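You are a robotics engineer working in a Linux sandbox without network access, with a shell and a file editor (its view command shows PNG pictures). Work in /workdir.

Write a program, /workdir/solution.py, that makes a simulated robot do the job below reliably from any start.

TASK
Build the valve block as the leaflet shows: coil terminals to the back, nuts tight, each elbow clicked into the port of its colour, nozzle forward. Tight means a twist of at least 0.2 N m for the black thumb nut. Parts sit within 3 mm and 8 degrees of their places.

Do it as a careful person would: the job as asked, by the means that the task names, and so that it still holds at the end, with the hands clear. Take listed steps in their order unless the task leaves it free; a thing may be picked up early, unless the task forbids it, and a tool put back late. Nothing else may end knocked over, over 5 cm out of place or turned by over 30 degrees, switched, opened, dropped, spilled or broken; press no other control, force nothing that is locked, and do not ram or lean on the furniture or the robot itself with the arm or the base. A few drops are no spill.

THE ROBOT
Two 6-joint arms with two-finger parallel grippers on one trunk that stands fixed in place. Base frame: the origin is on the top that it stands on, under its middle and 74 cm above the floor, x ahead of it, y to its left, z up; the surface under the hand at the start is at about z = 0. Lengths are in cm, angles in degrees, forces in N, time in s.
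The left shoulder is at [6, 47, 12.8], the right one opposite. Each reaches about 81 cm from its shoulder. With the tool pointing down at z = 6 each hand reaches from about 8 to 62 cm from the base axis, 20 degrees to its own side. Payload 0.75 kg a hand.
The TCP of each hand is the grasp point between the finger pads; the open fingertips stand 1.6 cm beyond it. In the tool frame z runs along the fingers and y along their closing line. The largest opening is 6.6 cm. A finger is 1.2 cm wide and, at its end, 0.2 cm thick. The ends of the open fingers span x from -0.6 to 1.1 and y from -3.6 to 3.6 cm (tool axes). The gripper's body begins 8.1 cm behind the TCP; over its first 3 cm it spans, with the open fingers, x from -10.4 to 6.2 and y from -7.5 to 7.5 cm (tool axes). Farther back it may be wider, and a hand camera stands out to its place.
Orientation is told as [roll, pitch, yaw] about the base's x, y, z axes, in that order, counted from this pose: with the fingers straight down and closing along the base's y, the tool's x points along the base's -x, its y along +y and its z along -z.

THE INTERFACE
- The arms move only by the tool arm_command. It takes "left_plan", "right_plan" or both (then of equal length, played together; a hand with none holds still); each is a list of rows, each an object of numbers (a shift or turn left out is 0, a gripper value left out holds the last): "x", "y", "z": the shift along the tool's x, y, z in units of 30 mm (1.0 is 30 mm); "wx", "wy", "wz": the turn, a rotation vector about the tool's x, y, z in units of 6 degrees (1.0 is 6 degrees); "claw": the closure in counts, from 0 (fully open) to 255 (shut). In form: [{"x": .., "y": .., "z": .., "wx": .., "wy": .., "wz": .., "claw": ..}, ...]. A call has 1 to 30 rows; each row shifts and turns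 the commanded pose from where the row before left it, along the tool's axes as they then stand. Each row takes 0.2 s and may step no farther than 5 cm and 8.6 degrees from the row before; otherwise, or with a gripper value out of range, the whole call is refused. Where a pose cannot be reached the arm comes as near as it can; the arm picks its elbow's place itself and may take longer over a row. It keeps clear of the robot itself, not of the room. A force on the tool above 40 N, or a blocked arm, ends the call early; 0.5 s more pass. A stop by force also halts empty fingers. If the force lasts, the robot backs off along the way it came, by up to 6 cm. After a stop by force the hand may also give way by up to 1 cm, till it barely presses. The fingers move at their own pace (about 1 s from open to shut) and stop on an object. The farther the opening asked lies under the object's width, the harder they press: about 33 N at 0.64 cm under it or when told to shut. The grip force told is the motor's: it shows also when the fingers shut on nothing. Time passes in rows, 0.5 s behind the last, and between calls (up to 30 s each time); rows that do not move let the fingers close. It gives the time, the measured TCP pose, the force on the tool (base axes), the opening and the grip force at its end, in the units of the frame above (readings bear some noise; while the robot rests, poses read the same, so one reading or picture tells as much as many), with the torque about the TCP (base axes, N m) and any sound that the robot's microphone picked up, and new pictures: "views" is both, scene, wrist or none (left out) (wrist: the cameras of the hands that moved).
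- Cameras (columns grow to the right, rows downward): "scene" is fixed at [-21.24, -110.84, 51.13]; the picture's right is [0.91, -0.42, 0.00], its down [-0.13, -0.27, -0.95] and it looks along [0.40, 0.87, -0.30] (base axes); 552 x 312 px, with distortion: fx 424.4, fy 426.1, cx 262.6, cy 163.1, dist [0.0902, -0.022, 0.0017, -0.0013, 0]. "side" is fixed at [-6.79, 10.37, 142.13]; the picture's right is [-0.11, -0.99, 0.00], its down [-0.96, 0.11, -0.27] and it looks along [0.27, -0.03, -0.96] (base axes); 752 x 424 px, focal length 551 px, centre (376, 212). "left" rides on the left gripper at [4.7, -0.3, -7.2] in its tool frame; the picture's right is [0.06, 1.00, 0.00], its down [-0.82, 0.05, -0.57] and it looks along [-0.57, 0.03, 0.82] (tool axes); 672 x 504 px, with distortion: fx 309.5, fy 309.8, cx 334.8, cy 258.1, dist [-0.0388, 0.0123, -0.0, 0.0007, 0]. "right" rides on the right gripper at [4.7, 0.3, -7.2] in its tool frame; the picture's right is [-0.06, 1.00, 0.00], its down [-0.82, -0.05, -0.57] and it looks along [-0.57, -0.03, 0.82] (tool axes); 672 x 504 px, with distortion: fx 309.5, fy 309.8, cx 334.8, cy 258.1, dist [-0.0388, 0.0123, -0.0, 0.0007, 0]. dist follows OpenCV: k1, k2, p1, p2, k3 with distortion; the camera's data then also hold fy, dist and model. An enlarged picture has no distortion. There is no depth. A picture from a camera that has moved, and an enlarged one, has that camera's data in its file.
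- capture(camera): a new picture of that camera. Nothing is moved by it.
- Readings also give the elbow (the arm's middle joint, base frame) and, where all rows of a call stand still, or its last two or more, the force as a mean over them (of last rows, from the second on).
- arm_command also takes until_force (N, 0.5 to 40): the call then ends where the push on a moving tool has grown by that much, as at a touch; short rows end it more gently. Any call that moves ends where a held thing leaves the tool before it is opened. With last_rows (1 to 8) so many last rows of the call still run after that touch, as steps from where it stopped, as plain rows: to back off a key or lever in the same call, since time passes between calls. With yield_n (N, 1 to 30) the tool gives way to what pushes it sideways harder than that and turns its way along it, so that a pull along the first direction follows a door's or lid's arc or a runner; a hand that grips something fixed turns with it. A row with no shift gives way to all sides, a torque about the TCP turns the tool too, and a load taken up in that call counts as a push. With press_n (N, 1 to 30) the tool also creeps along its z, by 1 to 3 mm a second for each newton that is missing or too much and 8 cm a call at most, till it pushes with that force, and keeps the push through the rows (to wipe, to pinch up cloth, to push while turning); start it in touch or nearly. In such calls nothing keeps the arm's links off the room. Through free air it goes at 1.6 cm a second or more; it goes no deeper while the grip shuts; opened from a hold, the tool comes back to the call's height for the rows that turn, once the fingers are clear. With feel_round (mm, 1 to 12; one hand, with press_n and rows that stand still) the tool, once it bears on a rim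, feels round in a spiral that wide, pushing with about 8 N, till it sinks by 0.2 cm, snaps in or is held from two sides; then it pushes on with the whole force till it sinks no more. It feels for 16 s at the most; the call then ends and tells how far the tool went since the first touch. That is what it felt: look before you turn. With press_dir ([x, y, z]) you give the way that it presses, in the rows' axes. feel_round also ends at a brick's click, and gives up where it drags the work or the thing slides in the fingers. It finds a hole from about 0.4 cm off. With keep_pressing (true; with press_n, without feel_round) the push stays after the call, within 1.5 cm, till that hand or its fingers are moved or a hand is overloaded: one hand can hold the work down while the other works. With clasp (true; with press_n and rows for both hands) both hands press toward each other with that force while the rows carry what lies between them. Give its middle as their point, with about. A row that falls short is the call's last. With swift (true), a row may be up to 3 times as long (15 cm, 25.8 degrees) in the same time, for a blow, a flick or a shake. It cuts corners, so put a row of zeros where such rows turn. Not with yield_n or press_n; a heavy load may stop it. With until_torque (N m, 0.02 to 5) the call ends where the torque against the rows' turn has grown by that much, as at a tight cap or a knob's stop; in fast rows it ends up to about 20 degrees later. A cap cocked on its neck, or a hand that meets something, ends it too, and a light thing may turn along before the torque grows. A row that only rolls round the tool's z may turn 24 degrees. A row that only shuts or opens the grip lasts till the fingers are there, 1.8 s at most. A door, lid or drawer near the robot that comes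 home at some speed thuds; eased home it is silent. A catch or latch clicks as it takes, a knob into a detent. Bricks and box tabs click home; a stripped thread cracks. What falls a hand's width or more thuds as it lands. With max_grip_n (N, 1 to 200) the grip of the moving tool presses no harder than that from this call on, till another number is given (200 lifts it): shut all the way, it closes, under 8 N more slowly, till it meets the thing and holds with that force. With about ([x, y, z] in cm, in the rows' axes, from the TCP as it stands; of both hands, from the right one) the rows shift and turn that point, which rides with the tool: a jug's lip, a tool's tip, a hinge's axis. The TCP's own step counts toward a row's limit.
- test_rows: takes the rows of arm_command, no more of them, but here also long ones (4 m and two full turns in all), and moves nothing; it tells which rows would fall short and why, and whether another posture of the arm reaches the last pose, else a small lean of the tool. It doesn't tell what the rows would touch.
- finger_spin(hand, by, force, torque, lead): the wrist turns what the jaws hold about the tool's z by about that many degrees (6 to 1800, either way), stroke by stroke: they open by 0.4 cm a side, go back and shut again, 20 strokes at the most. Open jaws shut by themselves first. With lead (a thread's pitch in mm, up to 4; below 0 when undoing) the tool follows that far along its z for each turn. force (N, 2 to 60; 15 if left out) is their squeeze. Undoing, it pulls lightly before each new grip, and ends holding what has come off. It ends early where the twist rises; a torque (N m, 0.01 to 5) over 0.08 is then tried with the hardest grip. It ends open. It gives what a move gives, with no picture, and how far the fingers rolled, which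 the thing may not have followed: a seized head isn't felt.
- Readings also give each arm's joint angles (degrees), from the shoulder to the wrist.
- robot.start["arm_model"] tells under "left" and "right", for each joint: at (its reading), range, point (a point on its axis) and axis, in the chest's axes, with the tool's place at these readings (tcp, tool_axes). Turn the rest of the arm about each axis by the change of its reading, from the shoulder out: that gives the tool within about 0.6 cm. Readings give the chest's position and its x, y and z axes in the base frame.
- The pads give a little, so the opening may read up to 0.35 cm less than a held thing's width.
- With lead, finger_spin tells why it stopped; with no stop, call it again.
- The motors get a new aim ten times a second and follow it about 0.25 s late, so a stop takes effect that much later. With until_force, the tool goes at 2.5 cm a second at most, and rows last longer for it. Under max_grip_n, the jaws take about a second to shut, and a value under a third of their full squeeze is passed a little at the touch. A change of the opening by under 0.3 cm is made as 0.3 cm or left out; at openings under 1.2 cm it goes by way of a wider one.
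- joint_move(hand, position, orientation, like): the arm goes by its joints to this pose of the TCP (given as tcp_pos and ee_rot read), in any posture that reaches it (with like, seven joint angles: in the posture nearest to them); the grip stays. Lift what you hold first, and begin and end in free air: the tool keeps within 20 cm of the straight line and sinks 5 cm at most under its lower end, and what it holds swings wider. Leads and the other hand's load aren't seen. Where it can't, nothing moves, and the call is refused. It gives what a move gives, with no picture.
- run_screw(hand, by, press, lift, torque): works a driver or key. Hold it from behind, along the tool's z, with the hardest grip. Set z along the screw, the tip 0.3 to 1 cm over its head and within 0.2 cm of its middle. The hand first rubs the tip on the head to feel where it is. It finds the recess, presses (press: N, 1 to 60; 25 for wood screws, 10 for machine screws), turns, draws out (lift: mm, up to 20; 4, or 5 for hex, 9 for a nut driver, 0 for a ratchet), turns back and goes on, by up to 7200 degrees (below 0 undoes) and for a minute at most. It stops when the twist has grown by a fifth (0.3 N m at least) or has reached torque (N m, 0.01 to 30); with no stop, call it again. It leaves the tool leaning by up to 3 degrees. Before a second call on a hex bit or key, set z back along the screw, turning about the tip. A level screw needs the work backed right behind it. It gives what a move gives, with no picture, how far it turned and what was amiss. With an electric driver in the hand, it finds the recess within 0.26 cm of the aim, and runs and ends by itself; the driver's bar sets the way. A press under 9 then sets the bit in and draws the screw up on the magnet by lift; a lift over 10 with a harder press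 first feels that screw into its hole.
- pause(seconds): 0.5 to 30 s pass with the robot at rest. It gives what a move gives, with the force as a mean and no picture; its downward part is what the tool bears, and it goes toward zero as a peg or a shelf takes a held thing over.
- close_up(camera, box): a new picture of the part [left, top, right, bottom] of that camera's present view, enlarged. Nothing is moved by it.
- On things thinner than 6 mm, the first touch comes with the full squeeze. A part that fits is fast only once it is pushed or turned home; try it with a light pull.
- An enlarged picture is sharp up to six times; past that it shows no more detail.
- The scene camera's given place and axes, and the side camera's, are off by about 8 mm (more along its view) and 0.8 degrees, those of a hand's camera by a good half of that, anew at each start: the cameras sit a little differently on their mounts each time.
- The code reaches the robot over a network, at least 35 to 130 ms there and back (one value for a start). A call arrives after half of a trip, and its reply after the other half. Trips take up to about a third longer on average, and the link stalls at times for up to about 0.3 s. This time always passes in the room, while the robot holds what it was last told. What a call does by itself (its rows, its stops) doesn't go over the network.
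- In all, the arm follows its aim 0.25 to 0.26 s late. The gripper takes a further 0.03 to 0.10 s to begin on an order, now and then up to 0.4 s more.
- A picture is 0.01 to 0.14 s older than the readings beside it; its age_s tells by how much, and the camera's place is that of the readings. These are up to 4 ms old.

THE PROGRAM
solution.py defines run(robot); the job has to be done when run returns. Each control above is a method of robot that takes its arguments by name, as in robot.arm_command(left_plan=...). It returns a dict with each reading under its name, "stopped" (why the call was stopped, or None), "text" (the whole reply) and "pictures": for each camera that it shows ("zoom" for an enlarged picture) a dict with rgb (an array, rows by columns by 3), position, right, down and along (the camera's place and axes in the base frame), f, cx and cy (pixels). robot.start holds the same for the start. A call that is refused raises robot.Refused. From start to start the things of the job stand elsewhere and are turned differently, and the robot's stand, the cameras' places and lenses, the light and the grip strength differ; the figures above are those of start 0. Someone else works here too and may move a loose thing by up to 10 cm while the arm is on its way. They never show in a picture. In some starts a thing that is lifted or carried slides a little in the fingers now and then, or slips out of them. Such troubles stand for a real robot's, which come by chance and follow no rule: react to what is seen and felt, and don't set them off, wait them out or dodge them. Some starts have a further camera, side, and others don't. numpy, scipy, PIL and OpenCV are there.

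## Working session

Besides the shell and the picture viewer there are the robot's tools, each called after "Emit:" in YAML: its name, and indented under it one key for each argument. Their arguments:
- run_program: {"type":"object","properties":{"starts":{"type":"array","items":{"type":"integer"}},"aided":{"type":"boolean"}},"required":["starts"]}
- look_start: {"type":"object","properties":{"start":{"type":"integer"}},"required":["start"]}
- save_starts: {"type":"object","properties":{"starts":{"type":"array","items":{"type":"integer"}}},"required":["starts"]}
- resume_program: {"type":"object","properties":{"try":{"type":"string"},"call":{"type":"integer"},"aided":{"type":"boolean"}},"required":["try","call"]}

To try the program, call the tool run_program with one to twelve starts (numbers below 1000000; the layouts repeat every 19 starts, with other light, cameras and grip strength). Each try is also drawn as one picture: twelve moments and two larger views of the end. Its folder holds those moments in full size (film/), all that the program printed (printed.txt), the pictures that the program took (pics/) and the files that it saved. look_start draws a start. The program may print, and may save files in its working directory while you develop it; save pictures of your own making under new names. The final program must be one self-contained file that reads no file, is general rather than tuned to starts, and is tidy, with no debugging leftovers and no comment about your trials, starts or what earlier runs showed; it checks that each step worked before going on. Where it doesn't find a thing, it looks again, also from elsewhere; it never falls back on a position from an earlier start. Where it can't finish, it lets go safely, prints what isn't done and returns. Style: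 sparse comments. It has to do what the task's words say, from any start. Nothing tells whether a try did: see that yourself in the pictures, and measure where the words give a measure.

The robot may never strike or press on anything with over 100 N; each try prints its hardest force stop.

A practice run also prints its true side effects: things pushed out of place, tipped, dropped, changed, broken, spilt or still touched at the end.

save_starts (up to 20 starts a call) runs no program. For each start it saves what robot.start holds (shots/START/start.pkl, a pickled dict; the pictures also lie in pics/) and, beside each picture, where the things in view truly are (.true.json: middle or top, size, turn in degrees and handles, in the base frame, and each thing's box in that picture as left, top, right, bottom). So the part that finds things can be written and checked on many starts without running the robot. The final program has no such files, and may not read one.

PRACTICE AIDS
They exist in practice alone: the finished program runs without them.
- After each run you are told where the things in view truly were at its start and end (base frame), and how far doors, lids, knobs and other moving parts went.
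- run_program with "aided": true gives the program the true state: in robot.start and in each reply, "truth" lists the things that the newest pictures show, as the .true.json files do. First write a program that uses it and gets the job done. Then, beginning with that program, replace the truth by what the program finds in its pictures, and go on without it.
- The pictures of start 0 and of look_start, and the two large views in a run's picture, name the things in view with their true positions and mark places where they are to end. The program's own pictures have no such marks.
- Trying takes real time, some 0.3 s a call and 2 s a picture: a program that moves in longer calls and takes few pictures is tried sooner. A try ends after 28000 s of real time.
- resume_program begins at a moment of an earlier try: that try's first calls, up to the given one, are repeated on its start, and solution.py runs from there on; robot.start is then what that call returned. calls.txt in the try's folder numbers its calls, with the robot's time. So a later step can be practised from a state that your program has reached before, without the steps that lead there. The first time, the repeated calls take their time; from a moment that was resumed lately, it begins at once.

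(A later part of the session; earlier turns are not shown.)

```bash
cd /workdir/dev; cat a_geo.py b_shape.py b2_things.py
```

```text
"""Builds the air valve block with the two wrist cameras. Lengths are in cm, angles in degrees."""
import itertools

import cv2
import numpy as np
from scipy.optimize import least_squares
from scipy.spatial import ConvexHull
from scipy.spatial.transform import Rotation

DOWN = np.diag([-1.0, 1.0, -1.0])


class Trouble(Exception):
    pass


# ---------------------------------------------------------------- geometry

def turn(axis, deg):
    a = np.radians(np.asarray(deg, float))
    i, j = (axis + 1) % 3, (axis + 2) % 3
    R = np.zeros(a.shape + (3, 3))
    R[..., axis, axis] = 1
    R[..., i, i] = R[..., j, j] = np.cos(a)
    R[..., j, i], R[..., i, j] = np.sin(a), -np.sin(a)
    return R


def rx(deg):
    return turn(0, deg)


def ry(deg):
    return turn(1, deg)


def rz(deg):
    return turn(2, deg)


def rot(vec):
    return cv2.Rodrigues(np.radians(np.asarray(vec, float)))[0]


def rotvec(R):
    return np.degrees(Rotation.from_matrix(R).as_rotvec())


def frame(p=(0, 0, 0), R=np.eye(3)):
    p = np.asarray(p, float)
    T = np.zeros(np.broadcast_shapes(p.shape[:-1], R.shape[:-2]) + (4, 4))
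    T[..., :3, :3], T[..., :3, 3], T[..., 3, 3] = R, p, 1
    return T


def inv(T):
    R = np.swapaxes(T[..., :3, :3], -1, -2)
    return frame(-np.einsum('...ij,...j->...i', R, T[..., :3, 3]), R)


def at(T, P):
    return np.asarray(P, float) @ T[:3, :3].T + T[:3, 3]


def twist(d):
    return frame(d[:3], rot(d[3:6]))


def offset(A, B):
    D = inv(A) @ B
    return np.r_[D[:3, 3], rotvec(D[:3, :3])]


def raised(T, dz):
    return frame((0, 0, dz)) @ T


def heading(v):
    return np.degrees(np.arctan2(v[..., 1], v[..., 0]))


def wrap(deg):
    return (deg + 180) % 360 - 180


def norm(v):
    return np.linalg.norm(v, axis=-1)


def tool(p, yaw=0.0, pitch=0.0, roll=0.0):
    return frame(p, rz(yaw) @ ry(pitch) @ rx(roll) @ DOWN)


def between(A, B, t):
    return frame(A[:3, 3] + t * (B[:3, 3] - A[:3, 3]), A[:3, :3] @ rot(t * offset(A, B)[3:]))


class Chain:
    """Waist, shoulder, elbow and a three-axis wrist."""

    def __init__(self, model, chest):
        pts = np.array(model['point']) + chest
        self.shoulder = pts[1]
        upper = pts[3] - pts[1]
        self.links = norm(upper), norm(pts[5] - pts[3]), norm(model['tcp'] + np.array(chest) - pts[5])
        self.crook = np.degrees(np.arctan2(norm(upper[:2]), upper[2])) - model['at'][1]
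        self.limits = np.array(model['range'])[[0, 1, 3, 4, 5, 6]]

    def points(self, q):
        base = rz(q[..., 0])
        fore = base @ ry(q[..., 1] + q[..., 2])
        elbow = self.shoulder + self.links[0] * (base @ ry(q[..., 1] + self.crook))[..., 2]
        return elbow, elbow + self.links[1] * fore[..., 2], fore @ rz(q[..., 3]) @ ry(q[..., 4]) @ rz(q[..., 5])

    def fk(self, q):
        _, wrist, R = self.points(np.asarray(q, float))
        return frame(wrist + self.links[2] * R[..., 2], R)

    def ik(self, T):
        """Joint angles, and by how much the wrist lies inside the arm's reach."""
        a, b, c = self.links
        w = T[..., :3, 3] - c * T[..., :3, 2] - self.shoulder
        d = np.minimum(norm(w), a + b - 1e-6)
        bend = np.degrees(np.arccos(np.clip((d * d - a * a - b * b) / (2 * a * b), -1, 1)))
        upper = np.degrees(np.arctan2(norm(w[..., :2]), w[..., 2])
                           - np.arccos(np.clip((d * d + a * a - b * b) / (2 * a * d), -1, 1)))
        W = np.swapaxes(rz(heading(w)) @ ry(upper + bend), -1, -2) @ T[..., :3, :3]
        wrist = np.degrees([np.arctan2(W[..., 1, 2], W[..., 0, 2]), np.arccos(np.clip(W[..., 2, 2], -1, 1)),
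                            np.arctan2(W[..., 2, 1], -W[..., 2, 0])])
        return np.stack([heading(w), upper - self.crook, bend + self.crook, *wrist], -1), a + b - norm(w)


# ---------------------------------------------------------------- shapes

# How the logarithm of the colour changes on crossing an edge inward.
INK = {name: np.array(v) / max(norm(np.array(v, float)), 1) for name, v in dict(
    any=(0, 0, 0), dark=(-1, -1, -1), light=(1, 1, 1), grey=(2, -1, 0), orange=(1, 0, -1),
    red=(2, -1, -1), yellow=(1, 1, -2), green=(-1, 2, -1), blue=(-1, -1, 2)).items()}


class Solid:
    """A convex body."""

    def __init__(self, points, ink='any'):
        hull = ConvexHull(points)
        self.points, self.ink = hull.points[hull.vertices], ink
        self.planes = np.unique(hull.equations.round(4), axis=0)

    def hides(self, eye, P, grow, far=1):
        gap = -(self.planes[:, :3] @ eye + self.planes[:, 3] - grow)
        rate = (P - eye) @ self.planes[:, :3].T
        t = gap / np.where(np.abs(rate) < 1e-9, 1e-9, rate)
        return np.where(rate < 0, t, 0).max(1) < np.where(rate >= 0, t, far).min(1).clip(max=far)

    def outline(self, eye):
        rays = self.points - eye
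        ahead, across, _ = np.linalg.svd(rays.mean(0)[None])[2]
        flat = np.c_[rays @ across, rays @ np.cross(across, ahead)] / (rays @ ahead)[:, None]
        flat[:, 0] *= np.sign(ahead @ rays[0])
        return self.points[cv2.convexHull((flat * 500).astype(np.float32), returnPoints=False)[:, 0]]


def loop(centre, radius, n=32):
    return centre + np.reshape(radius, (-1, 1)) * rz(np.arange(n) * 360 / n)[..., 0]


def oblong(x, y, z, cut=0.0):
    corners = [(x[1], y[1] - cut), (x[1] - cut, y[1]), (x[0] + cut, y[1]), (x[0], y[1] - cut),
               (x[0], y[0] + cut), (x[0] + cut, y[0]), (x[1] - cut, y[0]), (x[1], y[0] + cut)]
    return np.c_[corners, np.full(8, z)][::1 if cut else 2]


def lathe(profile, ink='any', T=np.eye(4)):
    return Solid(at(T, np.vstack([loop((0, 0, z), r, 24) for r, z in profile])), ink)


def box(x, y, z, ink='any', cut=0.0, bevel=0.0):
    inner = np.add(x, (bevel, -bevel)), np.add(y, (bevel, -bevel))
    return Solid(np.vstack([oblong(*inner, h, max(cut - bevel, 0)) for h in z]
                           + [oblong(x, y, h, cut) for h in (z[0] + bevel, z[1] - bevel)]), ink)


def along(polygon, step):
    """Points and directions along a closed polygon."""
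    side = np.roll(polygon, -1, 0) - polygon
    length = norm(side)
    ends = np.cumsum(length)
    s = np.arange(step / 2, ends[-1], step)
    i = np.searchsorted(ends, s)
    direction = side[i] / length[i, None]
    return polygon[i] + (s - ends[i] + length[i])[:, None] * direction, direction


class Shape:
    """Convex solids, and marks: polygons that run anticlockwise round the normal of their face."""

    def __init__(self, solids, marks=(), step=0.12):
        self.solids, self.marks, self.step = solids, marks, step

    def edges(self, eye):
        """Points of the outlines and marks that are seen from the eye, their directions and inks."""
        lines = [(solid.outline(eye), solid.ink, solid) for solid in self.solids]
        lines += [(P, ink, None) for P, ink in self.marks if np.cross(P[1] - P[0], P[2] - P[1]) @ (eye - P[0]) > 0]
        out = []
        for polygon, ink, own in lines:
            P, D = along(polygon, self.step)
            seen = np.ones(len(P), bool)
            for solid in self.solids:
                if solid is not own:
                    seen &= ~solid.hides(eye, P, -0.02, 9 if own and solid.ink == ink else 1)
            out.append(np.c_[P, D, np.tile(INK[ink], (len(P), 1))][seen])
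        return np.hsplit(np.vstack(out), 3)


# ---------------------------------------------------------------- the things on the bench

TOP, PORT_X, TUBE_X, ROW, STUDS = 3.0, -2.45, 0.856, (6, 2, -2, -6), (9.6, -9.6)
COLOURS = 'red', 'yellow', 'green', 'blue'


def block_shape(ports):
    solids = [lathe([(0.736, 0), (0.736, 2.64), (0.68, 2.7)], 'yellow', frame((TUBE_X, y, TOP))) for y in ROW]
    for y in STUDS:
        solids += [lathe(profile, 'any', frame((TUBE_X, y, 0)))
                   for profile in ([(0.7, TOP), (0.7, 5.8)], [(0.3, 5.8), (0.3, 8.3), (0.22, 8.4)])]
    marks = [(loop((PORT_X, y, TOP), r), ink) for y, colour in zip(ROW, ports)
             for r, ink in ((1.041, colour), (0.565, 'any'))]
    return Shape(solids, marks, 0.2)


def fingers(opening):
    return [Solid(np.vstack([oblong((-0.22, 0.8), (0, 0.16), 1.64), oblong((-1.85, 1.72), (0.445, 2.2), -3)])
                  * (1, s, 1) + (0, s * opening / 2, 0), 'dark') for s in (1, -1)]


def finger_roots(opening):
    return [Solid(np.vstack([oblong((-1.9, 1.8), (0.4, 2.3), -3), oblong((-2.6, 2.6), (0.5, 5.5), -4.2),
                             oblong((-2.6, 3.4), (0.5, 5.5), -7)]) * (1, s, 1) + (0, s * opening / 2, 0))
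            for s in (1, -1)]


def hand_points(opening):
    """Points on the fingers, and on the rest of the hand."""
    half = opening / 2
    tips = [(x, s * (half + y), 1.64 - d) for s in (1, -1) for d in (0, 0.5, 1, 1.7, 2.6, 3.6, 4.6)
            for x in np.linspace(-0.22 - 0.35 * d, 0.8 + 0.2 * d, 3) for y in (0.1 * d, 0.16 + 0.42 * d)]
    body = [(x, s * (half + y), -5) for s in (1, -1) for x in (-2.4, 0.4, 3.3) for y in (0.5, 2.2, 4)]
    body += [(x, y, -8.1) for x in (-2.2, 2.2) for y in np.linspace(-7.5, 7.5, 9)]
    body += [(x, y, z) for y in (-2.4, -0.8, 0.8, 2.4) for x, z in (
        (4, -7.3), (5.5, -7.3), (6.3, -8.4), (-5, -10), (-8, -9.8), (-10.6, -9.4), (-11.4, -12.3))]
    return np.array(tips), np.vstack([body] + [loop((0, 0, z), 4.5, 10) for z in (-13, -18, -23)])
```

```bash
cd /workdir/dev; cat c_view.py d2_ground.py
```

```text
# ---------------------------------------------------------------- pictures

class View:
    """An undistorted picture, with the camera's pose and the solids that stand in its way."""

    def __init__(self, picture):
        rgb, self.f, self.centre = picture['rgb'], picture['f'], np.array([picture['cx'], picture['cy']])
        if 'dist' in picture:
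            lens = [np.array([[self.f, 0, picture['cx']], [0, fy, picture['cy']], [0, 0, 1]])
                    for fy in (picture['fy'], self.f)]
            rgb = cv2.undistort(rgb, lens[0], np.array(picture['dist']), None, lens[1])
        self.rgb = cv2.GaussianBlur(rgb.astype(np.float32), (0, 0), 0.7)
        self.size, self.raw = np.array(rgb.shape[1::-1]), rgb
        self.pose = camera_pose(picture)
        self.screens = []
        logs = np.log(self.rgb + 6)
        self.chroma = logs[..., ::2] - logs[..., 1:2]

    @property
    def eye(self):
        return self.pose[:3, 3]

    def pixels(self, P):
        P = at(inv(self.pose), P)
        return P[..., :2] / np.maximum(P[..., 2:], 1e-3) * self.f + self.centre

    def on_plane(self, uv, z):
        uv = (np.asarray(uv, float) - self.centre) / self.f
        ray = np.concatenate([uv, np.ones_like(uv[..., :1])], -1) @ self.pose[:3, :3].T
        return self.eye + ray * ((z - self.eye[2]) / np.minimum(ray[..., 2:], -1e-3))

    def read(self, image, P):
        u, v = np.moveaxis(np.clip(self.pixels(P) + 0.5, 0, self.size - 1).astype(int), -1, 0)
        return image[v, u]

    def shows(self, P, border=3):
        uv = self.pixels(P)
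        seen = ((uv > border) & (uv < self.size - 1 - border)).all(-1)
        for T, solid in self.screens:
            seen[seen] = ~solid.hides(at(inv(T), self.eye), at(inv(T), P[seen]), 0.03)
        return seen

    def find_edges(self, P, D, ink, reach):
        """For points on an edge: the best step in colour across it, within so many pixels."""
        uv = self.pixels(P)
        t = self.pixels(P + 0.01 * D) - uv
        t /= norm(t)[:, None] + 1e-12
        n = t[:, ::-1] * (-1, 1)
        s = np.arange(-int(reach) - 2, int(reach) + 2.1, 0.5)
        line = (uv[:, None] + s[:, None] * n[:, None]).astype(np.float32)
        colour = sum(cv2.remap(self.rgb, line + np.float32(k * t[:, None]), None, cv2.INTER_LINEAR,
                               borderMode=cv2.BORDER_REPLICATE) for k in (-1, 0, 1)) / 3
        step, s = norm(colour[:, 3:-1] - colour[:, 1:-3]), s[3:-3]
        change = np.log((colour[:, :-6] + 15) / (colour[:, 6:] + 15))
        match = np.where(ink.any(1)[:, None], np.einsum('nsc,nc->ns', change, ink), norm(change))
        match *= (step[:, 1:-1] >= step[:, :-2]) & (step[:, 1:-1] >= step[:, 2:])
        i, k = np.argmax(match.clip(max=0.6) * np.exp(-(s / reach) ** 2), 1), np.arange(len(P))
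        a, b, c = step[k, i], step[k, i + 1], step[k, i + 2]
        shift = s[i] + 0.25 * np.clip((a - c) / (a - 2 * b + c - 1e-9), -1, 1)
        return uv + shift[:, None] * n, n, np.clip((match[k, i] - 0.03) / 0.12, 0, 1)


def camera_pose(picture):
    axes = np.c_[picture['right'], picture['down'], picture['along']]
    return frame(picture['position'], Rotation.from_matrix(axes).as_matrix())


class Fit:
    """A shape's pose drawn onto the edges in pictures. It may move about the pivot by about `spread`."""

    def __init__(self, views, shape, pose, spread, reach, pivot=None):
        pivot = frame(pose[:3, 3]) if pivot is None else pivot
        local, prior, d = inv(pivot) @ pose, np.diag(1 / np.square(spread)), np.zeros(6)
        self.pose, self.score, self.count, self.info = pose, 0.0, 0, np.zeros((6, 6))
        for share in (1, 1, 0.7, 0.5, 0.3, 0.2, 0.1, 0):
            matches = []
            for view in views:
                P, D, ink = shape.edges(at(inv(self.pose), view.eye))
                seen = view.shows(at(self.pose, P))
                if seen.sum() > 5:
                    P, D = P[seen], D[seen] @ self.pose[:3, :3].T
                    scale = view.f / norm(at(self.pose, P.mean(0)) - view.eye)
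                    span = max(2.0, share * reach * scale)
                    matches.append((view, P, span, *view.find_edges(at(self.pose, P), D, ink[seen], span)))
            if not matches:
                return
            for _ in range(3):
                J, error, weight, span = np.hsplit(np.vstack([self.rows(pivot, d, *m) for m in matches]), (6, 7, 8))
                trust = weight / (1 + (error / (0.25 * span)) ** 2) * (2 / span) ** 0.5
                self.info = J.T @ (J * trust)
                d = d - np.linalg.solve(self.info + prior, (J.T @ (trust * error))[:, 0] + prior @ d)
                self.pose = pivot @ twist(d) @ local
        self.count, self.score, self.moved = len(error), np.mean(weight / (1 + (error / 0.8) ** 4)), d

    def rows(self, pivot, d, view, P, span, found, normal, weight):
        X = at(self.pose, P)
        uv = view.pixels(X)
        slope = np.c_[normal * view.f, -((uv - view.centre) * normal).sum(1)] / at(inv(view.pose), X)[:, 2:]
        slope = slope @ view.pose[:3, :3].T @ pivot[:3, :3]
        spin = np.radians(np.cross(at(inv(pivot), X) - d[:3], slope))
        return np.c_[slope, spin, ((uv - found) * normal).sum(1), weight, np.full(len(P), span)]


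def weighting(info, floor):
    """The matrix that scales a pose's misfit by how sure the fit was; it is never surer than `floor`."""
    return np.linalg.cholesky(np.linalg.inv(np.linalg.inv(info + 1e-3 * np.eye(6)) + np.diag(np.square(floor)))).T


def find_rings(view):
    """The colours and centres of what looks like the ring round a port."""
    vivid = (norm(view.chroma) > 0.3) & (view.rgb.max(2) > 50)
    _, _, stats, centres = cv2.connectedComponentsWithStats(vivid.astype(np.uint8))
    rings = []
    for p in view.on_plane(centres[stats[:, 4] > 40], TOP):
        band, rim = loop(p, 0.8), loop(p, 1.35)
        if view.shows(band).all() and view.read(vivid, band).mean() > 0.8 and view.read(vivid, rim).mean() < 0.2:
            hue = heading(np.median(view.read(view.chroma, band), 0))
            rings.append((COLOURS[np.argmin(np.abs(wrap(hue - np.array([-5, -80, -155, 125]))))], p))
    return rings


class Ground:
    """How high things stand over the bench, on a grid."""

    CELL, CORNER, SIZE = 0.25, np.array([-25, -75]), (440, 600)

    def __init__(self, obstacles, base=0.0):
        heights = np.zeros(self.SIZE, np.float32) + np.float32(base)
        for P in sorted(obstacles, key=lambda P: P[:, 2].max()):
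            rim = cv2.convexHull(self.cells(P)[:, ::-1].astype(np.int32))
            cv2.fillConvexPoly(heights, rim, float(P[:, 2].max()))
        heights = np.maximum(heights, base).astype(np.float32)
        self.near, self.far = (cv2.dilate(heights, cv2.getStructuringElement(cv2.MORPH_ELLIPSE, (n, n)))
                               for n in (3, 11))

    @classmethod
    def cells(cls, P):
        return np.clip(np.round((P[..., :2] - cls.CORNER) / cls.CELL), 0, np.array(cls.SIZE) - 1).astype(int)

    def gap(self, heights, poses, P):
        P = P @ np.swapaxes(poses[:, :3, :3], 1, 2) + poses[:, None, :3, 3]
        i = self.cells(P)
        return (P[..., 2] - heights[i[..., 0], i[..., 1]]).min(1)

    def clear(self, poses, opening, load=None, roomy=False):
        """Which of these poses the hand can take: at work, or with the room that it needs on the way."""
        tips, body = hand_points(opening)
        if load is not None:
            tips = np.vstack([tips, load])
        gap = self.gap(self.far, poses, tips) - 0.9 if roomy else self.gap(self.near, poses, tips) + 0.02
        return (gap > 0) & (self.gap(self.far, poses, body) > 0.7)
```

```bash
cd /workdir/dev; cat d_arm.py e_data.py spy.py dbg.py
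```

```text
# ---------------------------------------------------------------- the arms

class Arm:
    """One arm. Its pose is the true one: the readings corrected by what its camera has seen."""

    WAIST = -75.5, 63  # farther round, the arm would meet its own foot
    SLACK = np.array([0.3, 0.55, 0.4, 0.2, 0.25, 0.35])
    DOUBT = np.array([2, 2, 2, 2.5, 2.5, 2.5, 0.5, 0.5, 0.4, 0.4, 0.4, 0.6, 0.6, 0.6, 0.6, 0.6, 0.2, 0.15, 0.15, 0.3])

    def __init__(self, robot, side):
        self.robot, self.side, self.sign = robot, side, 1 if side == 'left' else -1
        self.chain = Chain(robot.start['arm_model'][side], robot.start['chest position'])
        self.limits = self.chain.limits + (5.0, -5.0)
        self.limits[0] = sorted(np.multiply(self.WAIST, self.sign))
        self.errors, self.shift, self.lag = np.zeros(20), np.eye(4), np.zeros(6)
        self.sightings, self.finger_fit, self.load = [], None, None
        self.take(robot.start)
        self.told_mount = inv(self.chain.fk(self.q)) @ camera_pose(robot.start['pictures'][side])

    def take(self, reply):
        R = Rotation.from_euler('xyz', reply[self.side + '_ee_rot'], degrees=True).as_matrix() @ DOWN
        self.q = self.chain.ik(frame(reply[self.side + '_tcp_pos'], R))[0]
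        self.opening, self.reply = reply[self.side + '_opening'], reply

    def bias(self, q):
        elbow, wrist, _ = self.chain.points(q)
        out = rz(q[..., 0])[..., 0]
        levers = [((wrist - p) * out).sum(-1)[..., None] / 30 for p in (self.chain.shoulder, elbow)]
        return self.errors[:6] + sum(k * lever * u for k, lever, u in zip(self.errors[6:8], levers, np.eye(6)[1:]))

    @property
    def stand(self):
        return self.shift @ frame(self.chain.shoulder) @ twist(self.errors[14:]) @ frame(-self.chain.shoulder)

    @property
    def mount(self):
        return self.told_mount @ twist(self.errors[8:14])

    @property
    def pose(self):
        return self.locate(self.q)

    def locate(self, q):
        return self.stand @ self.chain.fk(q + self.bias(q))

    def joints(self, T):
        q, margin = self.chain.ik(inv(self.stand) @ T)
        return q - self.bias(q), margin

    def strain(self, T):
        """What it costs the arm to take these poses; infinite where it can't."""
        q, margin = self.joints(T)
        room = np.minimum(q - self.limits[:, 0], self.limits[:, 1] - q).min(-1)
        cost = np.maximum(2.5 - margin, 0) + np.maximum(5 - room, 0) / 8 + np.maximum(35 - q[..., 4], 0) / 10
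        return np.where((margin > 0.5) & (room > 0) & (q[..., 4] > 15), cost + np.abs(q[..., 5]) / 200, np.inf)

    def calibrate(self, block, free):
        """Fits the joints' and the mount's errors, and the block's place if it is free, to the sightings."""
        def misfit(x):
            self.errors = x[:20]
            place = block @ twist([x[20], x[21], 0, 0, 0, x[22]])
            cameras = self.locate(np.array([s[0] for s in self.sightings])) @ self.mount
            rows = [weight @ offset(place, C @ seen) for C, (_, seen, weight) in zip(cameras, self.sightings)]
            if self.finger_fit:
                rows.append(self.finger_fit[1] @ offset(np.eye(4), self.mount @ self.finger_fit[0]))
            rows = np.concatenate(rows)
            return np.r_[rows / (1 + (rows / 3) ** 2) ** 0.3, x[:20] / self.DOUBT, x[20:] * (0.2 if free else 1e3)]

        x = least_squares(misfit, np.r_[self.errors, 0, 0, 0], x_scale='jac', max_nfev=30).x
        misfit(x)
        return block @ twist([x[20], x[21], 0, 0, 0, x[22]])

    def look(self, point=None, zoom=1.0):
        """A picture from the hand's camera, enlarged round a point if one is given."""
        if point is None:
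            picture = self.robot.capture(camera=self.side)['pictures'][self.side]
        else:
            whole = self.robot.start['pictures'][self.side]
            size = np.array(whole['rgb'].shape[1::-1])
            p = at(inv(self.pose @ self.mount), point)
            middle = np.clip(p[:2] / p[2] * whole['f'] + size / 2, size / 2 / zoom, size - size / 2 / zoom)
            window = np.r_[middle - size / 2 / zoom, middle + size / 2 / zoom]
            picture = self.robot.close_up(camera=self.side, box=window.round(1).tolist())['pictures']['zoom']
        view = View(picture)
        self.q = view.q = self.chain.ik(view.pose @ inv(self.told_mount))[0]
        view.arm, view.opening = self, self.opening
        return self.register(view)

    def register(self, view):
        view.hand = self.locate(view.q)
        view.pose = view.hand @ self.mount
        view.screens = [(view.hand, solid) for solid in fingers(view.opening) + finger_roots(view.opening)]
        return view

    def play(self, path, opening=None, pressing=False, **options):
        """Runs through joint angles, a row each. The motors' aim stays beyond a touch only while pressing."""
        for i in range(0, len(path), 30):
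            part = path[i:i + 30]
            poses = self.chain.fk(np.vstack([self.q + self.lag, part]))
            rows = [dict(zip(('x', 'y', 'z', 'wx', 'wy', 'wz'), (offset(A, B) / [3, 3, 3, 6, 6, 6]).tolist()))
                    for A, B in zip(poses, poses[1:])]
            if opening is not None:
                rows[0]['claw'] = float(np.clip(255 * (1 - opening / 6.62), 0, 255))
            self.take(self.robot.arm_command(**{self.side + '_plan': rows}, **options))
            self.behind = part[-1] - self.q
            stopped = self.reply['stopped']
            self.lag = self.behind if pressing and not stopped else np.clip(self.behind, -self.SLACK, self.SLACK)
            if stopped:
                self.lag = np.zeros(6)
                return False
        return True

    def grip(self, opening):
        self.take(self.robot.arm_command(**{self.side + '_plan': [{'claw': 255 * max(1 - opening / 6.62, 0.0)}]}))

    def timed(self, path, speed=1.0):
        """The joint angles of a path at even times, starting and ending gently."""
        poses = self.chain.fk(path)
        steps = [offset(A, B) for A, B in zip(poses, poses[1:])]
        rows = np.r_[0, np.cumsum([max(norm(d[:3]) / 4, norm(d[3:]) / 7.5, 1e-6) for d in steps])]
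        t = np.linspace(0, 1, int(1.6 * rows[-1] / speed) + 3)[1:]
        return np.stack([np.interp((3 - 2 * t) * t * t * rows[-1], rows, q) for q in path.T], 1)

    def straight(self, A, B):
        return self.joints(np.array([between(A, B, t) for t in np.linspace(0, 1, 7)]))[0]

    def follow(self, legs, speed=1.0, **options):
        path = np.vstack([self.timed(leg, speed) for leg in legs])
        drive = np.clip(np.diff(np.vstack([self.q, path]), axis=0) * 1e3, -1, 1)
        for i in range(1, len(drive)):
            drive[i] += drive[i - 1] * (1 - np.abs(drive[i]))
        return self.play(path + drive * self.SLACK, **options)

    def move(self, goal, speed=0.6, **options):
        return self.follow([self.straight(self.pose, goal)], speed, **options)

    def within_reach(self, T):
        inward = np.r_[self.chain.shoulder[:2] - T[:2, 3], 0]
        options = frame(np.arange(30)[:, None] * inward / norm(inward)) @ T
        return options[np.argmax(self.joints(options)[1] > 0.7)] if self.joints(T)[1] < 0.4 else T

    def travel(self, goal, ground, opening=None):
        """Goes up, across and down, as low as the ground allows."""
        wide = max(self.opening, opening or 0)
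        for height in np.arange(min(self.pose[2, 3], goal[2, 3]), 36, 1.5):
            up, over = (self.within_reach(raised(T, max(height - T[2, 3], 0))) for T in (self.pose, goal))
            across = np.linspace(self.joints(up)[0], self.joints(over)[0], 50)
            if ground.clear(self.locate(across), wide, self.load, roomy=True).all():
                break
        else:
            raise Trouble('no free way for the %s arm' % self.side)
        legs = [self.straight(self.pose, up), across, self.straight(over, goal)]
        arrived = self.follow([leg for leg in legs if np.ptp(leg, axis=0).max() > 0.3] or [across], opening=opening)
        miss = offset(self.pose, goal)
        if not arrived or norm(miss[:3]) > 1.5 or norm(miss[3:]) > 5:
            raise Trouble('the %s arm did not get to its pose: %s' % (self.side, self.reply['stopped']))

    def settle(self, goal, across=0.06, up=0.15, turned=0.7, tries=6, point=(0, 0, 0)):
        """Brings a point of the tool to its place with the fewest joints, each driven past its friction."""
        scale = np.array([across, across, up, turned, turned, turned])
        tip = frame(point)

        def error(T):
            return np.r_[(goal @ tip - T @ tip)[:3, 3], rotvec(goal[:3, :3] @ T[:3, :3].T)] / scale

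        for _ in range(tries):
            now = error(self.pose)
            if norm(now[:2]) < 1 and np.abs(now[2:]).max() < 1:
                return True
            J = np.array([now - error(T) for T in self.locate(self.q + 0.01 * np.eye(6))]).T / 0.01
            choices = []
            for used in np.array(list(itertools.product((1, 0), repeat=6))[:-1]):
                d = np.linalg.lstsq(J * used, now, rcond=None)[0] * used
                choices.append((np.sum((J @ d - now) ** 2) + 0.01 * np.sum((J * used) ** 2), d))
            d = min(choices, key=lambda choice: choice[0])[1]
            self.play(np.tile(self.q + np.where(d != 0, d + np.sign(d) * self.SLACK, 0.6 * self.lag), (2, 1)))
        return False


import pickle
SURVEY = [(22, 14, 0, 0), (38, 22, 0, 0), (48, 38, 0, 0), (27, 40, 0, 0), (14, 30, 0, 15), (9, 16, -5, 25)]
class Job:
    def __init__(self, robot):
        self.arms = [Arm(robot, 'left'), Arm(robot, 'right')]
        self.block = self.ports = None
        self.views = []
        self.ground = Ground([], 24)

    def park(self, arm):
        arm.travel(tool((24, 38 * arm.sign, 28)), self.ground, 6.62)

    def sight_block(self, view):
        rings = find_rings(view)
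        if self.ports is None:
            for four in itertools.combinations(sorted(rings, key=lambda ring: -ring[1][1]), 4):
                colours, P = zip(*four)
                steps = np.diff(P, axis=0)
                if len(set(colours)) == 4 and np.abs(norm(steps) - 4).max() < 0.6 and np.ptp(steps, axis=0).max() < 0.5:
                    R = rz(heading(steps.sum(0)) + 90)
                    self.block, self.ports = frame(np.mean(P, 0) - R @ (PORT_X, 0, TOP), R), colours
                    self.block_shape = block_shape(colours)
                    break
            else:
                return False
        ports = {colour: np.array([PORT_X, y, TOP]) for colour, y in zip(self.ports, ROW)}
        rings = [(ports[c], view.pixels(p)) for c, p in rings if norm(at(self.block, ports[c]) - p) < 5 and c != 'yellow']
        if len(rings) < 2:
            return False
        P, uv = map(np.array, zip(*rings))
        spread = np.array([3, 3, 1, 2, 2, 5])
        d = least_squares(lambda d: np.r_[(view.pixels(at(self.block @ twist(d), P)) - uv).ravel(), d / spread], np.zeros(6)).x
        pose = self.block @ twist(d)
        fit = Fit([view], self.block_shape, pose, spread, 0.5, pose)
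        print(view.arm.side,len(rings),fit.count,round(fit.score,2))
        if fit.score < 0.4:
            return False
        view.arm.sightings.append((view.q, inv(view.pose) @ fit.pose, weighting(fit.info / 4, [0.03] * 3 + [0.1] * 3)))
        return True

def run(robot):
    job = Job(robot);log=[]
    def look(arm,tag):
        arm.play(np.tile(arm.q+arm.lag,(1,1)))
        v=arm.look();log.append(dict(side=arm.side,tag=tag,q=v.q,opening=v.opening,pic=dict(rgb=v.raw,f=v.f,cx=v.centre[0],cy=v.centre[1],position=v.pose[:3,3],right=v.pose[:3,0],down=v.pose[:3,1],along=v.pose[:3,2])));return v
    try:
        for arm in job.arms:
            arm.move(arm.within_reach(raised(arm.pose,max(28-arm.pose[2,3],.1))))
        job.park(job.arms[1])
        for arm in job.arms:
            for x,y,yaw,pitch in SURVEY:
                arm.travel(tool((x,y*arm.sign,28),yaw*arm.sign,pitch),job.ground,6.62)
                job.sight_block(look(arm,'survey'))
            job.park(arm)
        for arm in job.arms:
            if arm.sightings: job.block=arm.calibrate(job.block,arm is job.arms[0])
        B=job.block
        ground=Ground([at(B,oblong((-6,6),(-13,13),8.5))]+[at(B,oblong((11+d/2.75,40),(-40,40),d)) for d in range(2,28,2)]+[loop((0,0,60),5)],3)
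        for arm in job.arms:
            target=at(B,(-1,2*arm.sign,TOP))
            for yaw,pitch,roll,dist in CAL:
                cands=[]
                for k in (1,.6,.2):
                  for extra in (0,8,16,24):
                    out=np.r_[target[:2]-arm.chain.shoulder[:2],0];R=rot(np.cross(out/norm(out),(0,0,1))*extra)@tool((0,0,0),yaw*arm.sign,pitch*k,roll*k*arm.sign)[:3,:3]
                    ray=np.array([0,-.35,1])*dist
                    cands.append(frame(target-R@at(arm.mount,ray),R))
                cands=np.array(cands);ok=np.isfinite(arm.strain(cands))&ground.clear(cands,6.6,roomy=True)
                if not ok.any(): print('skip',yaw);continue
                arm.travel(cands[np.argmax(ok)],ground,6.62)
                if job.sight_block(look(arm,'cal')): job.block=arm.calibrate(job.block,arm is job.arms[0])
            arm.travel(tool((26,32*arm.sign,16),-25*arm.sign,20),ground,6.62);look(arm,'fingers');arm.grip(2.5);look(arm,'fingers')
            arm.travel(tool((24,38*arm.sign,28)),ground,6.62)
            print(np.round(arm.errors,2),job.block[:3,3].round(2),heading(job.block[:,0]).round(2))
    finally:
        pickle.dump(log,open('log.pkl','wb'))
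CAL=[(0,0,0,20),(35,-15,0,17),(-40,10,15,17),(-85,0,0,19),(0,-25,-15,16),(-20,-10,30,18)]


import pickle as _pk, sys as _sys, traceback as _tb
np.set_printoptions(precision=2, suppress=True, linewidth=200)
class Spy:
    def __init__(s, robot):
        s.robot, s.start, s.Refused, s.n = robot, robot.start, robot.Refused, 0
        s.f = open('spy.txt', 'w'); s.p = open('spy.pkl', 'wb'); _pk.dump(('start', {}, robot.start), s.p)
        global SPY; SPY = s
    def note(s, *a):
        print('   #', *a, file=s.f, flush=True)
    def __getattr__(s, name):
        def call(**k):
            r = getattr(s.robot, name)(**k); s.n += 1
            _pk.dump((name, k, r), s.p); s.p.flush()
            fr = [f.name for f in _tb.extract_stack()[:-1] if f.filename.endswith('solution.py')][2:]
            h = 'left' if 'left_plan' in k else 'right' if 'right_plan' in k else k.get('hand')
            o = {a: (len(b) if a.endswith('plan') else b) for a, b in k.items()}
            extra = [l for l in r['text'].split('\n') if l and not l.startswith(('t:', 'left_', 'right_', 'chest'))]
            print(s.n, r.get('t'), '>'.join(fr), name, o, *([r[h + x] for x in ('_tcp_pos', '_ee_rot', '_force', '_opening')] if h and h + '_force' in r else []), ' | '.join(extra)[:400] if h else '', file=s.f, flush=True)
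            return r
        return call
def note(*a): SPY.note(*a)
_run = run
def run(robot): _run(Spy(robot))
import pickle,sys,os
from PIL import Image
np.set_printoptions(precision=3,suppress=True,linewidth=200)
def draw(v,shape,T,img=None,col=(255,0,255),k=1):
    im=cv2.resize(np.clip(v.rgb,0,255).astype(np.uint8),None,fx=k,fy=k,interpolation=cv2.INTER_CUBIC) if img is None else img
    P=at(T,shape.edges(at(inv(T),v.eye))[0]);ok=v.shows(P)
    for u,o in zip(v.pixels(P),ok):
        if np.abs(u).max()<5000: cv2.circle(im,tuple(np.round(((u+.5)*k-.5)*16).astype(int)),14,col if o else (0,255,255),-1,cv2.LINE_AA,4)
    return im
def crop(v,im,P,r,k=1,size=400):
    u=v.pixels(P)*k;h=r*v.f/norm(P-v.eye)*k;s=size/2/h
    return cv2.warpAffine(im,np.array([[-s,0,size/2+s*u[0]],[0,-s,size/2+s*u[1]]]),(size,size),flags=cv2.INTER_CUBIC)
def tiles(ims,out,cols):
    ims=list(ims)
    while len(ims)%cols: ims.append(ims[0]*0)
    Image.fromarray(np.vstack([np.hstack(ims[i:i+cols]) for i in range(0,len(ims),cols)])).save(out)
```

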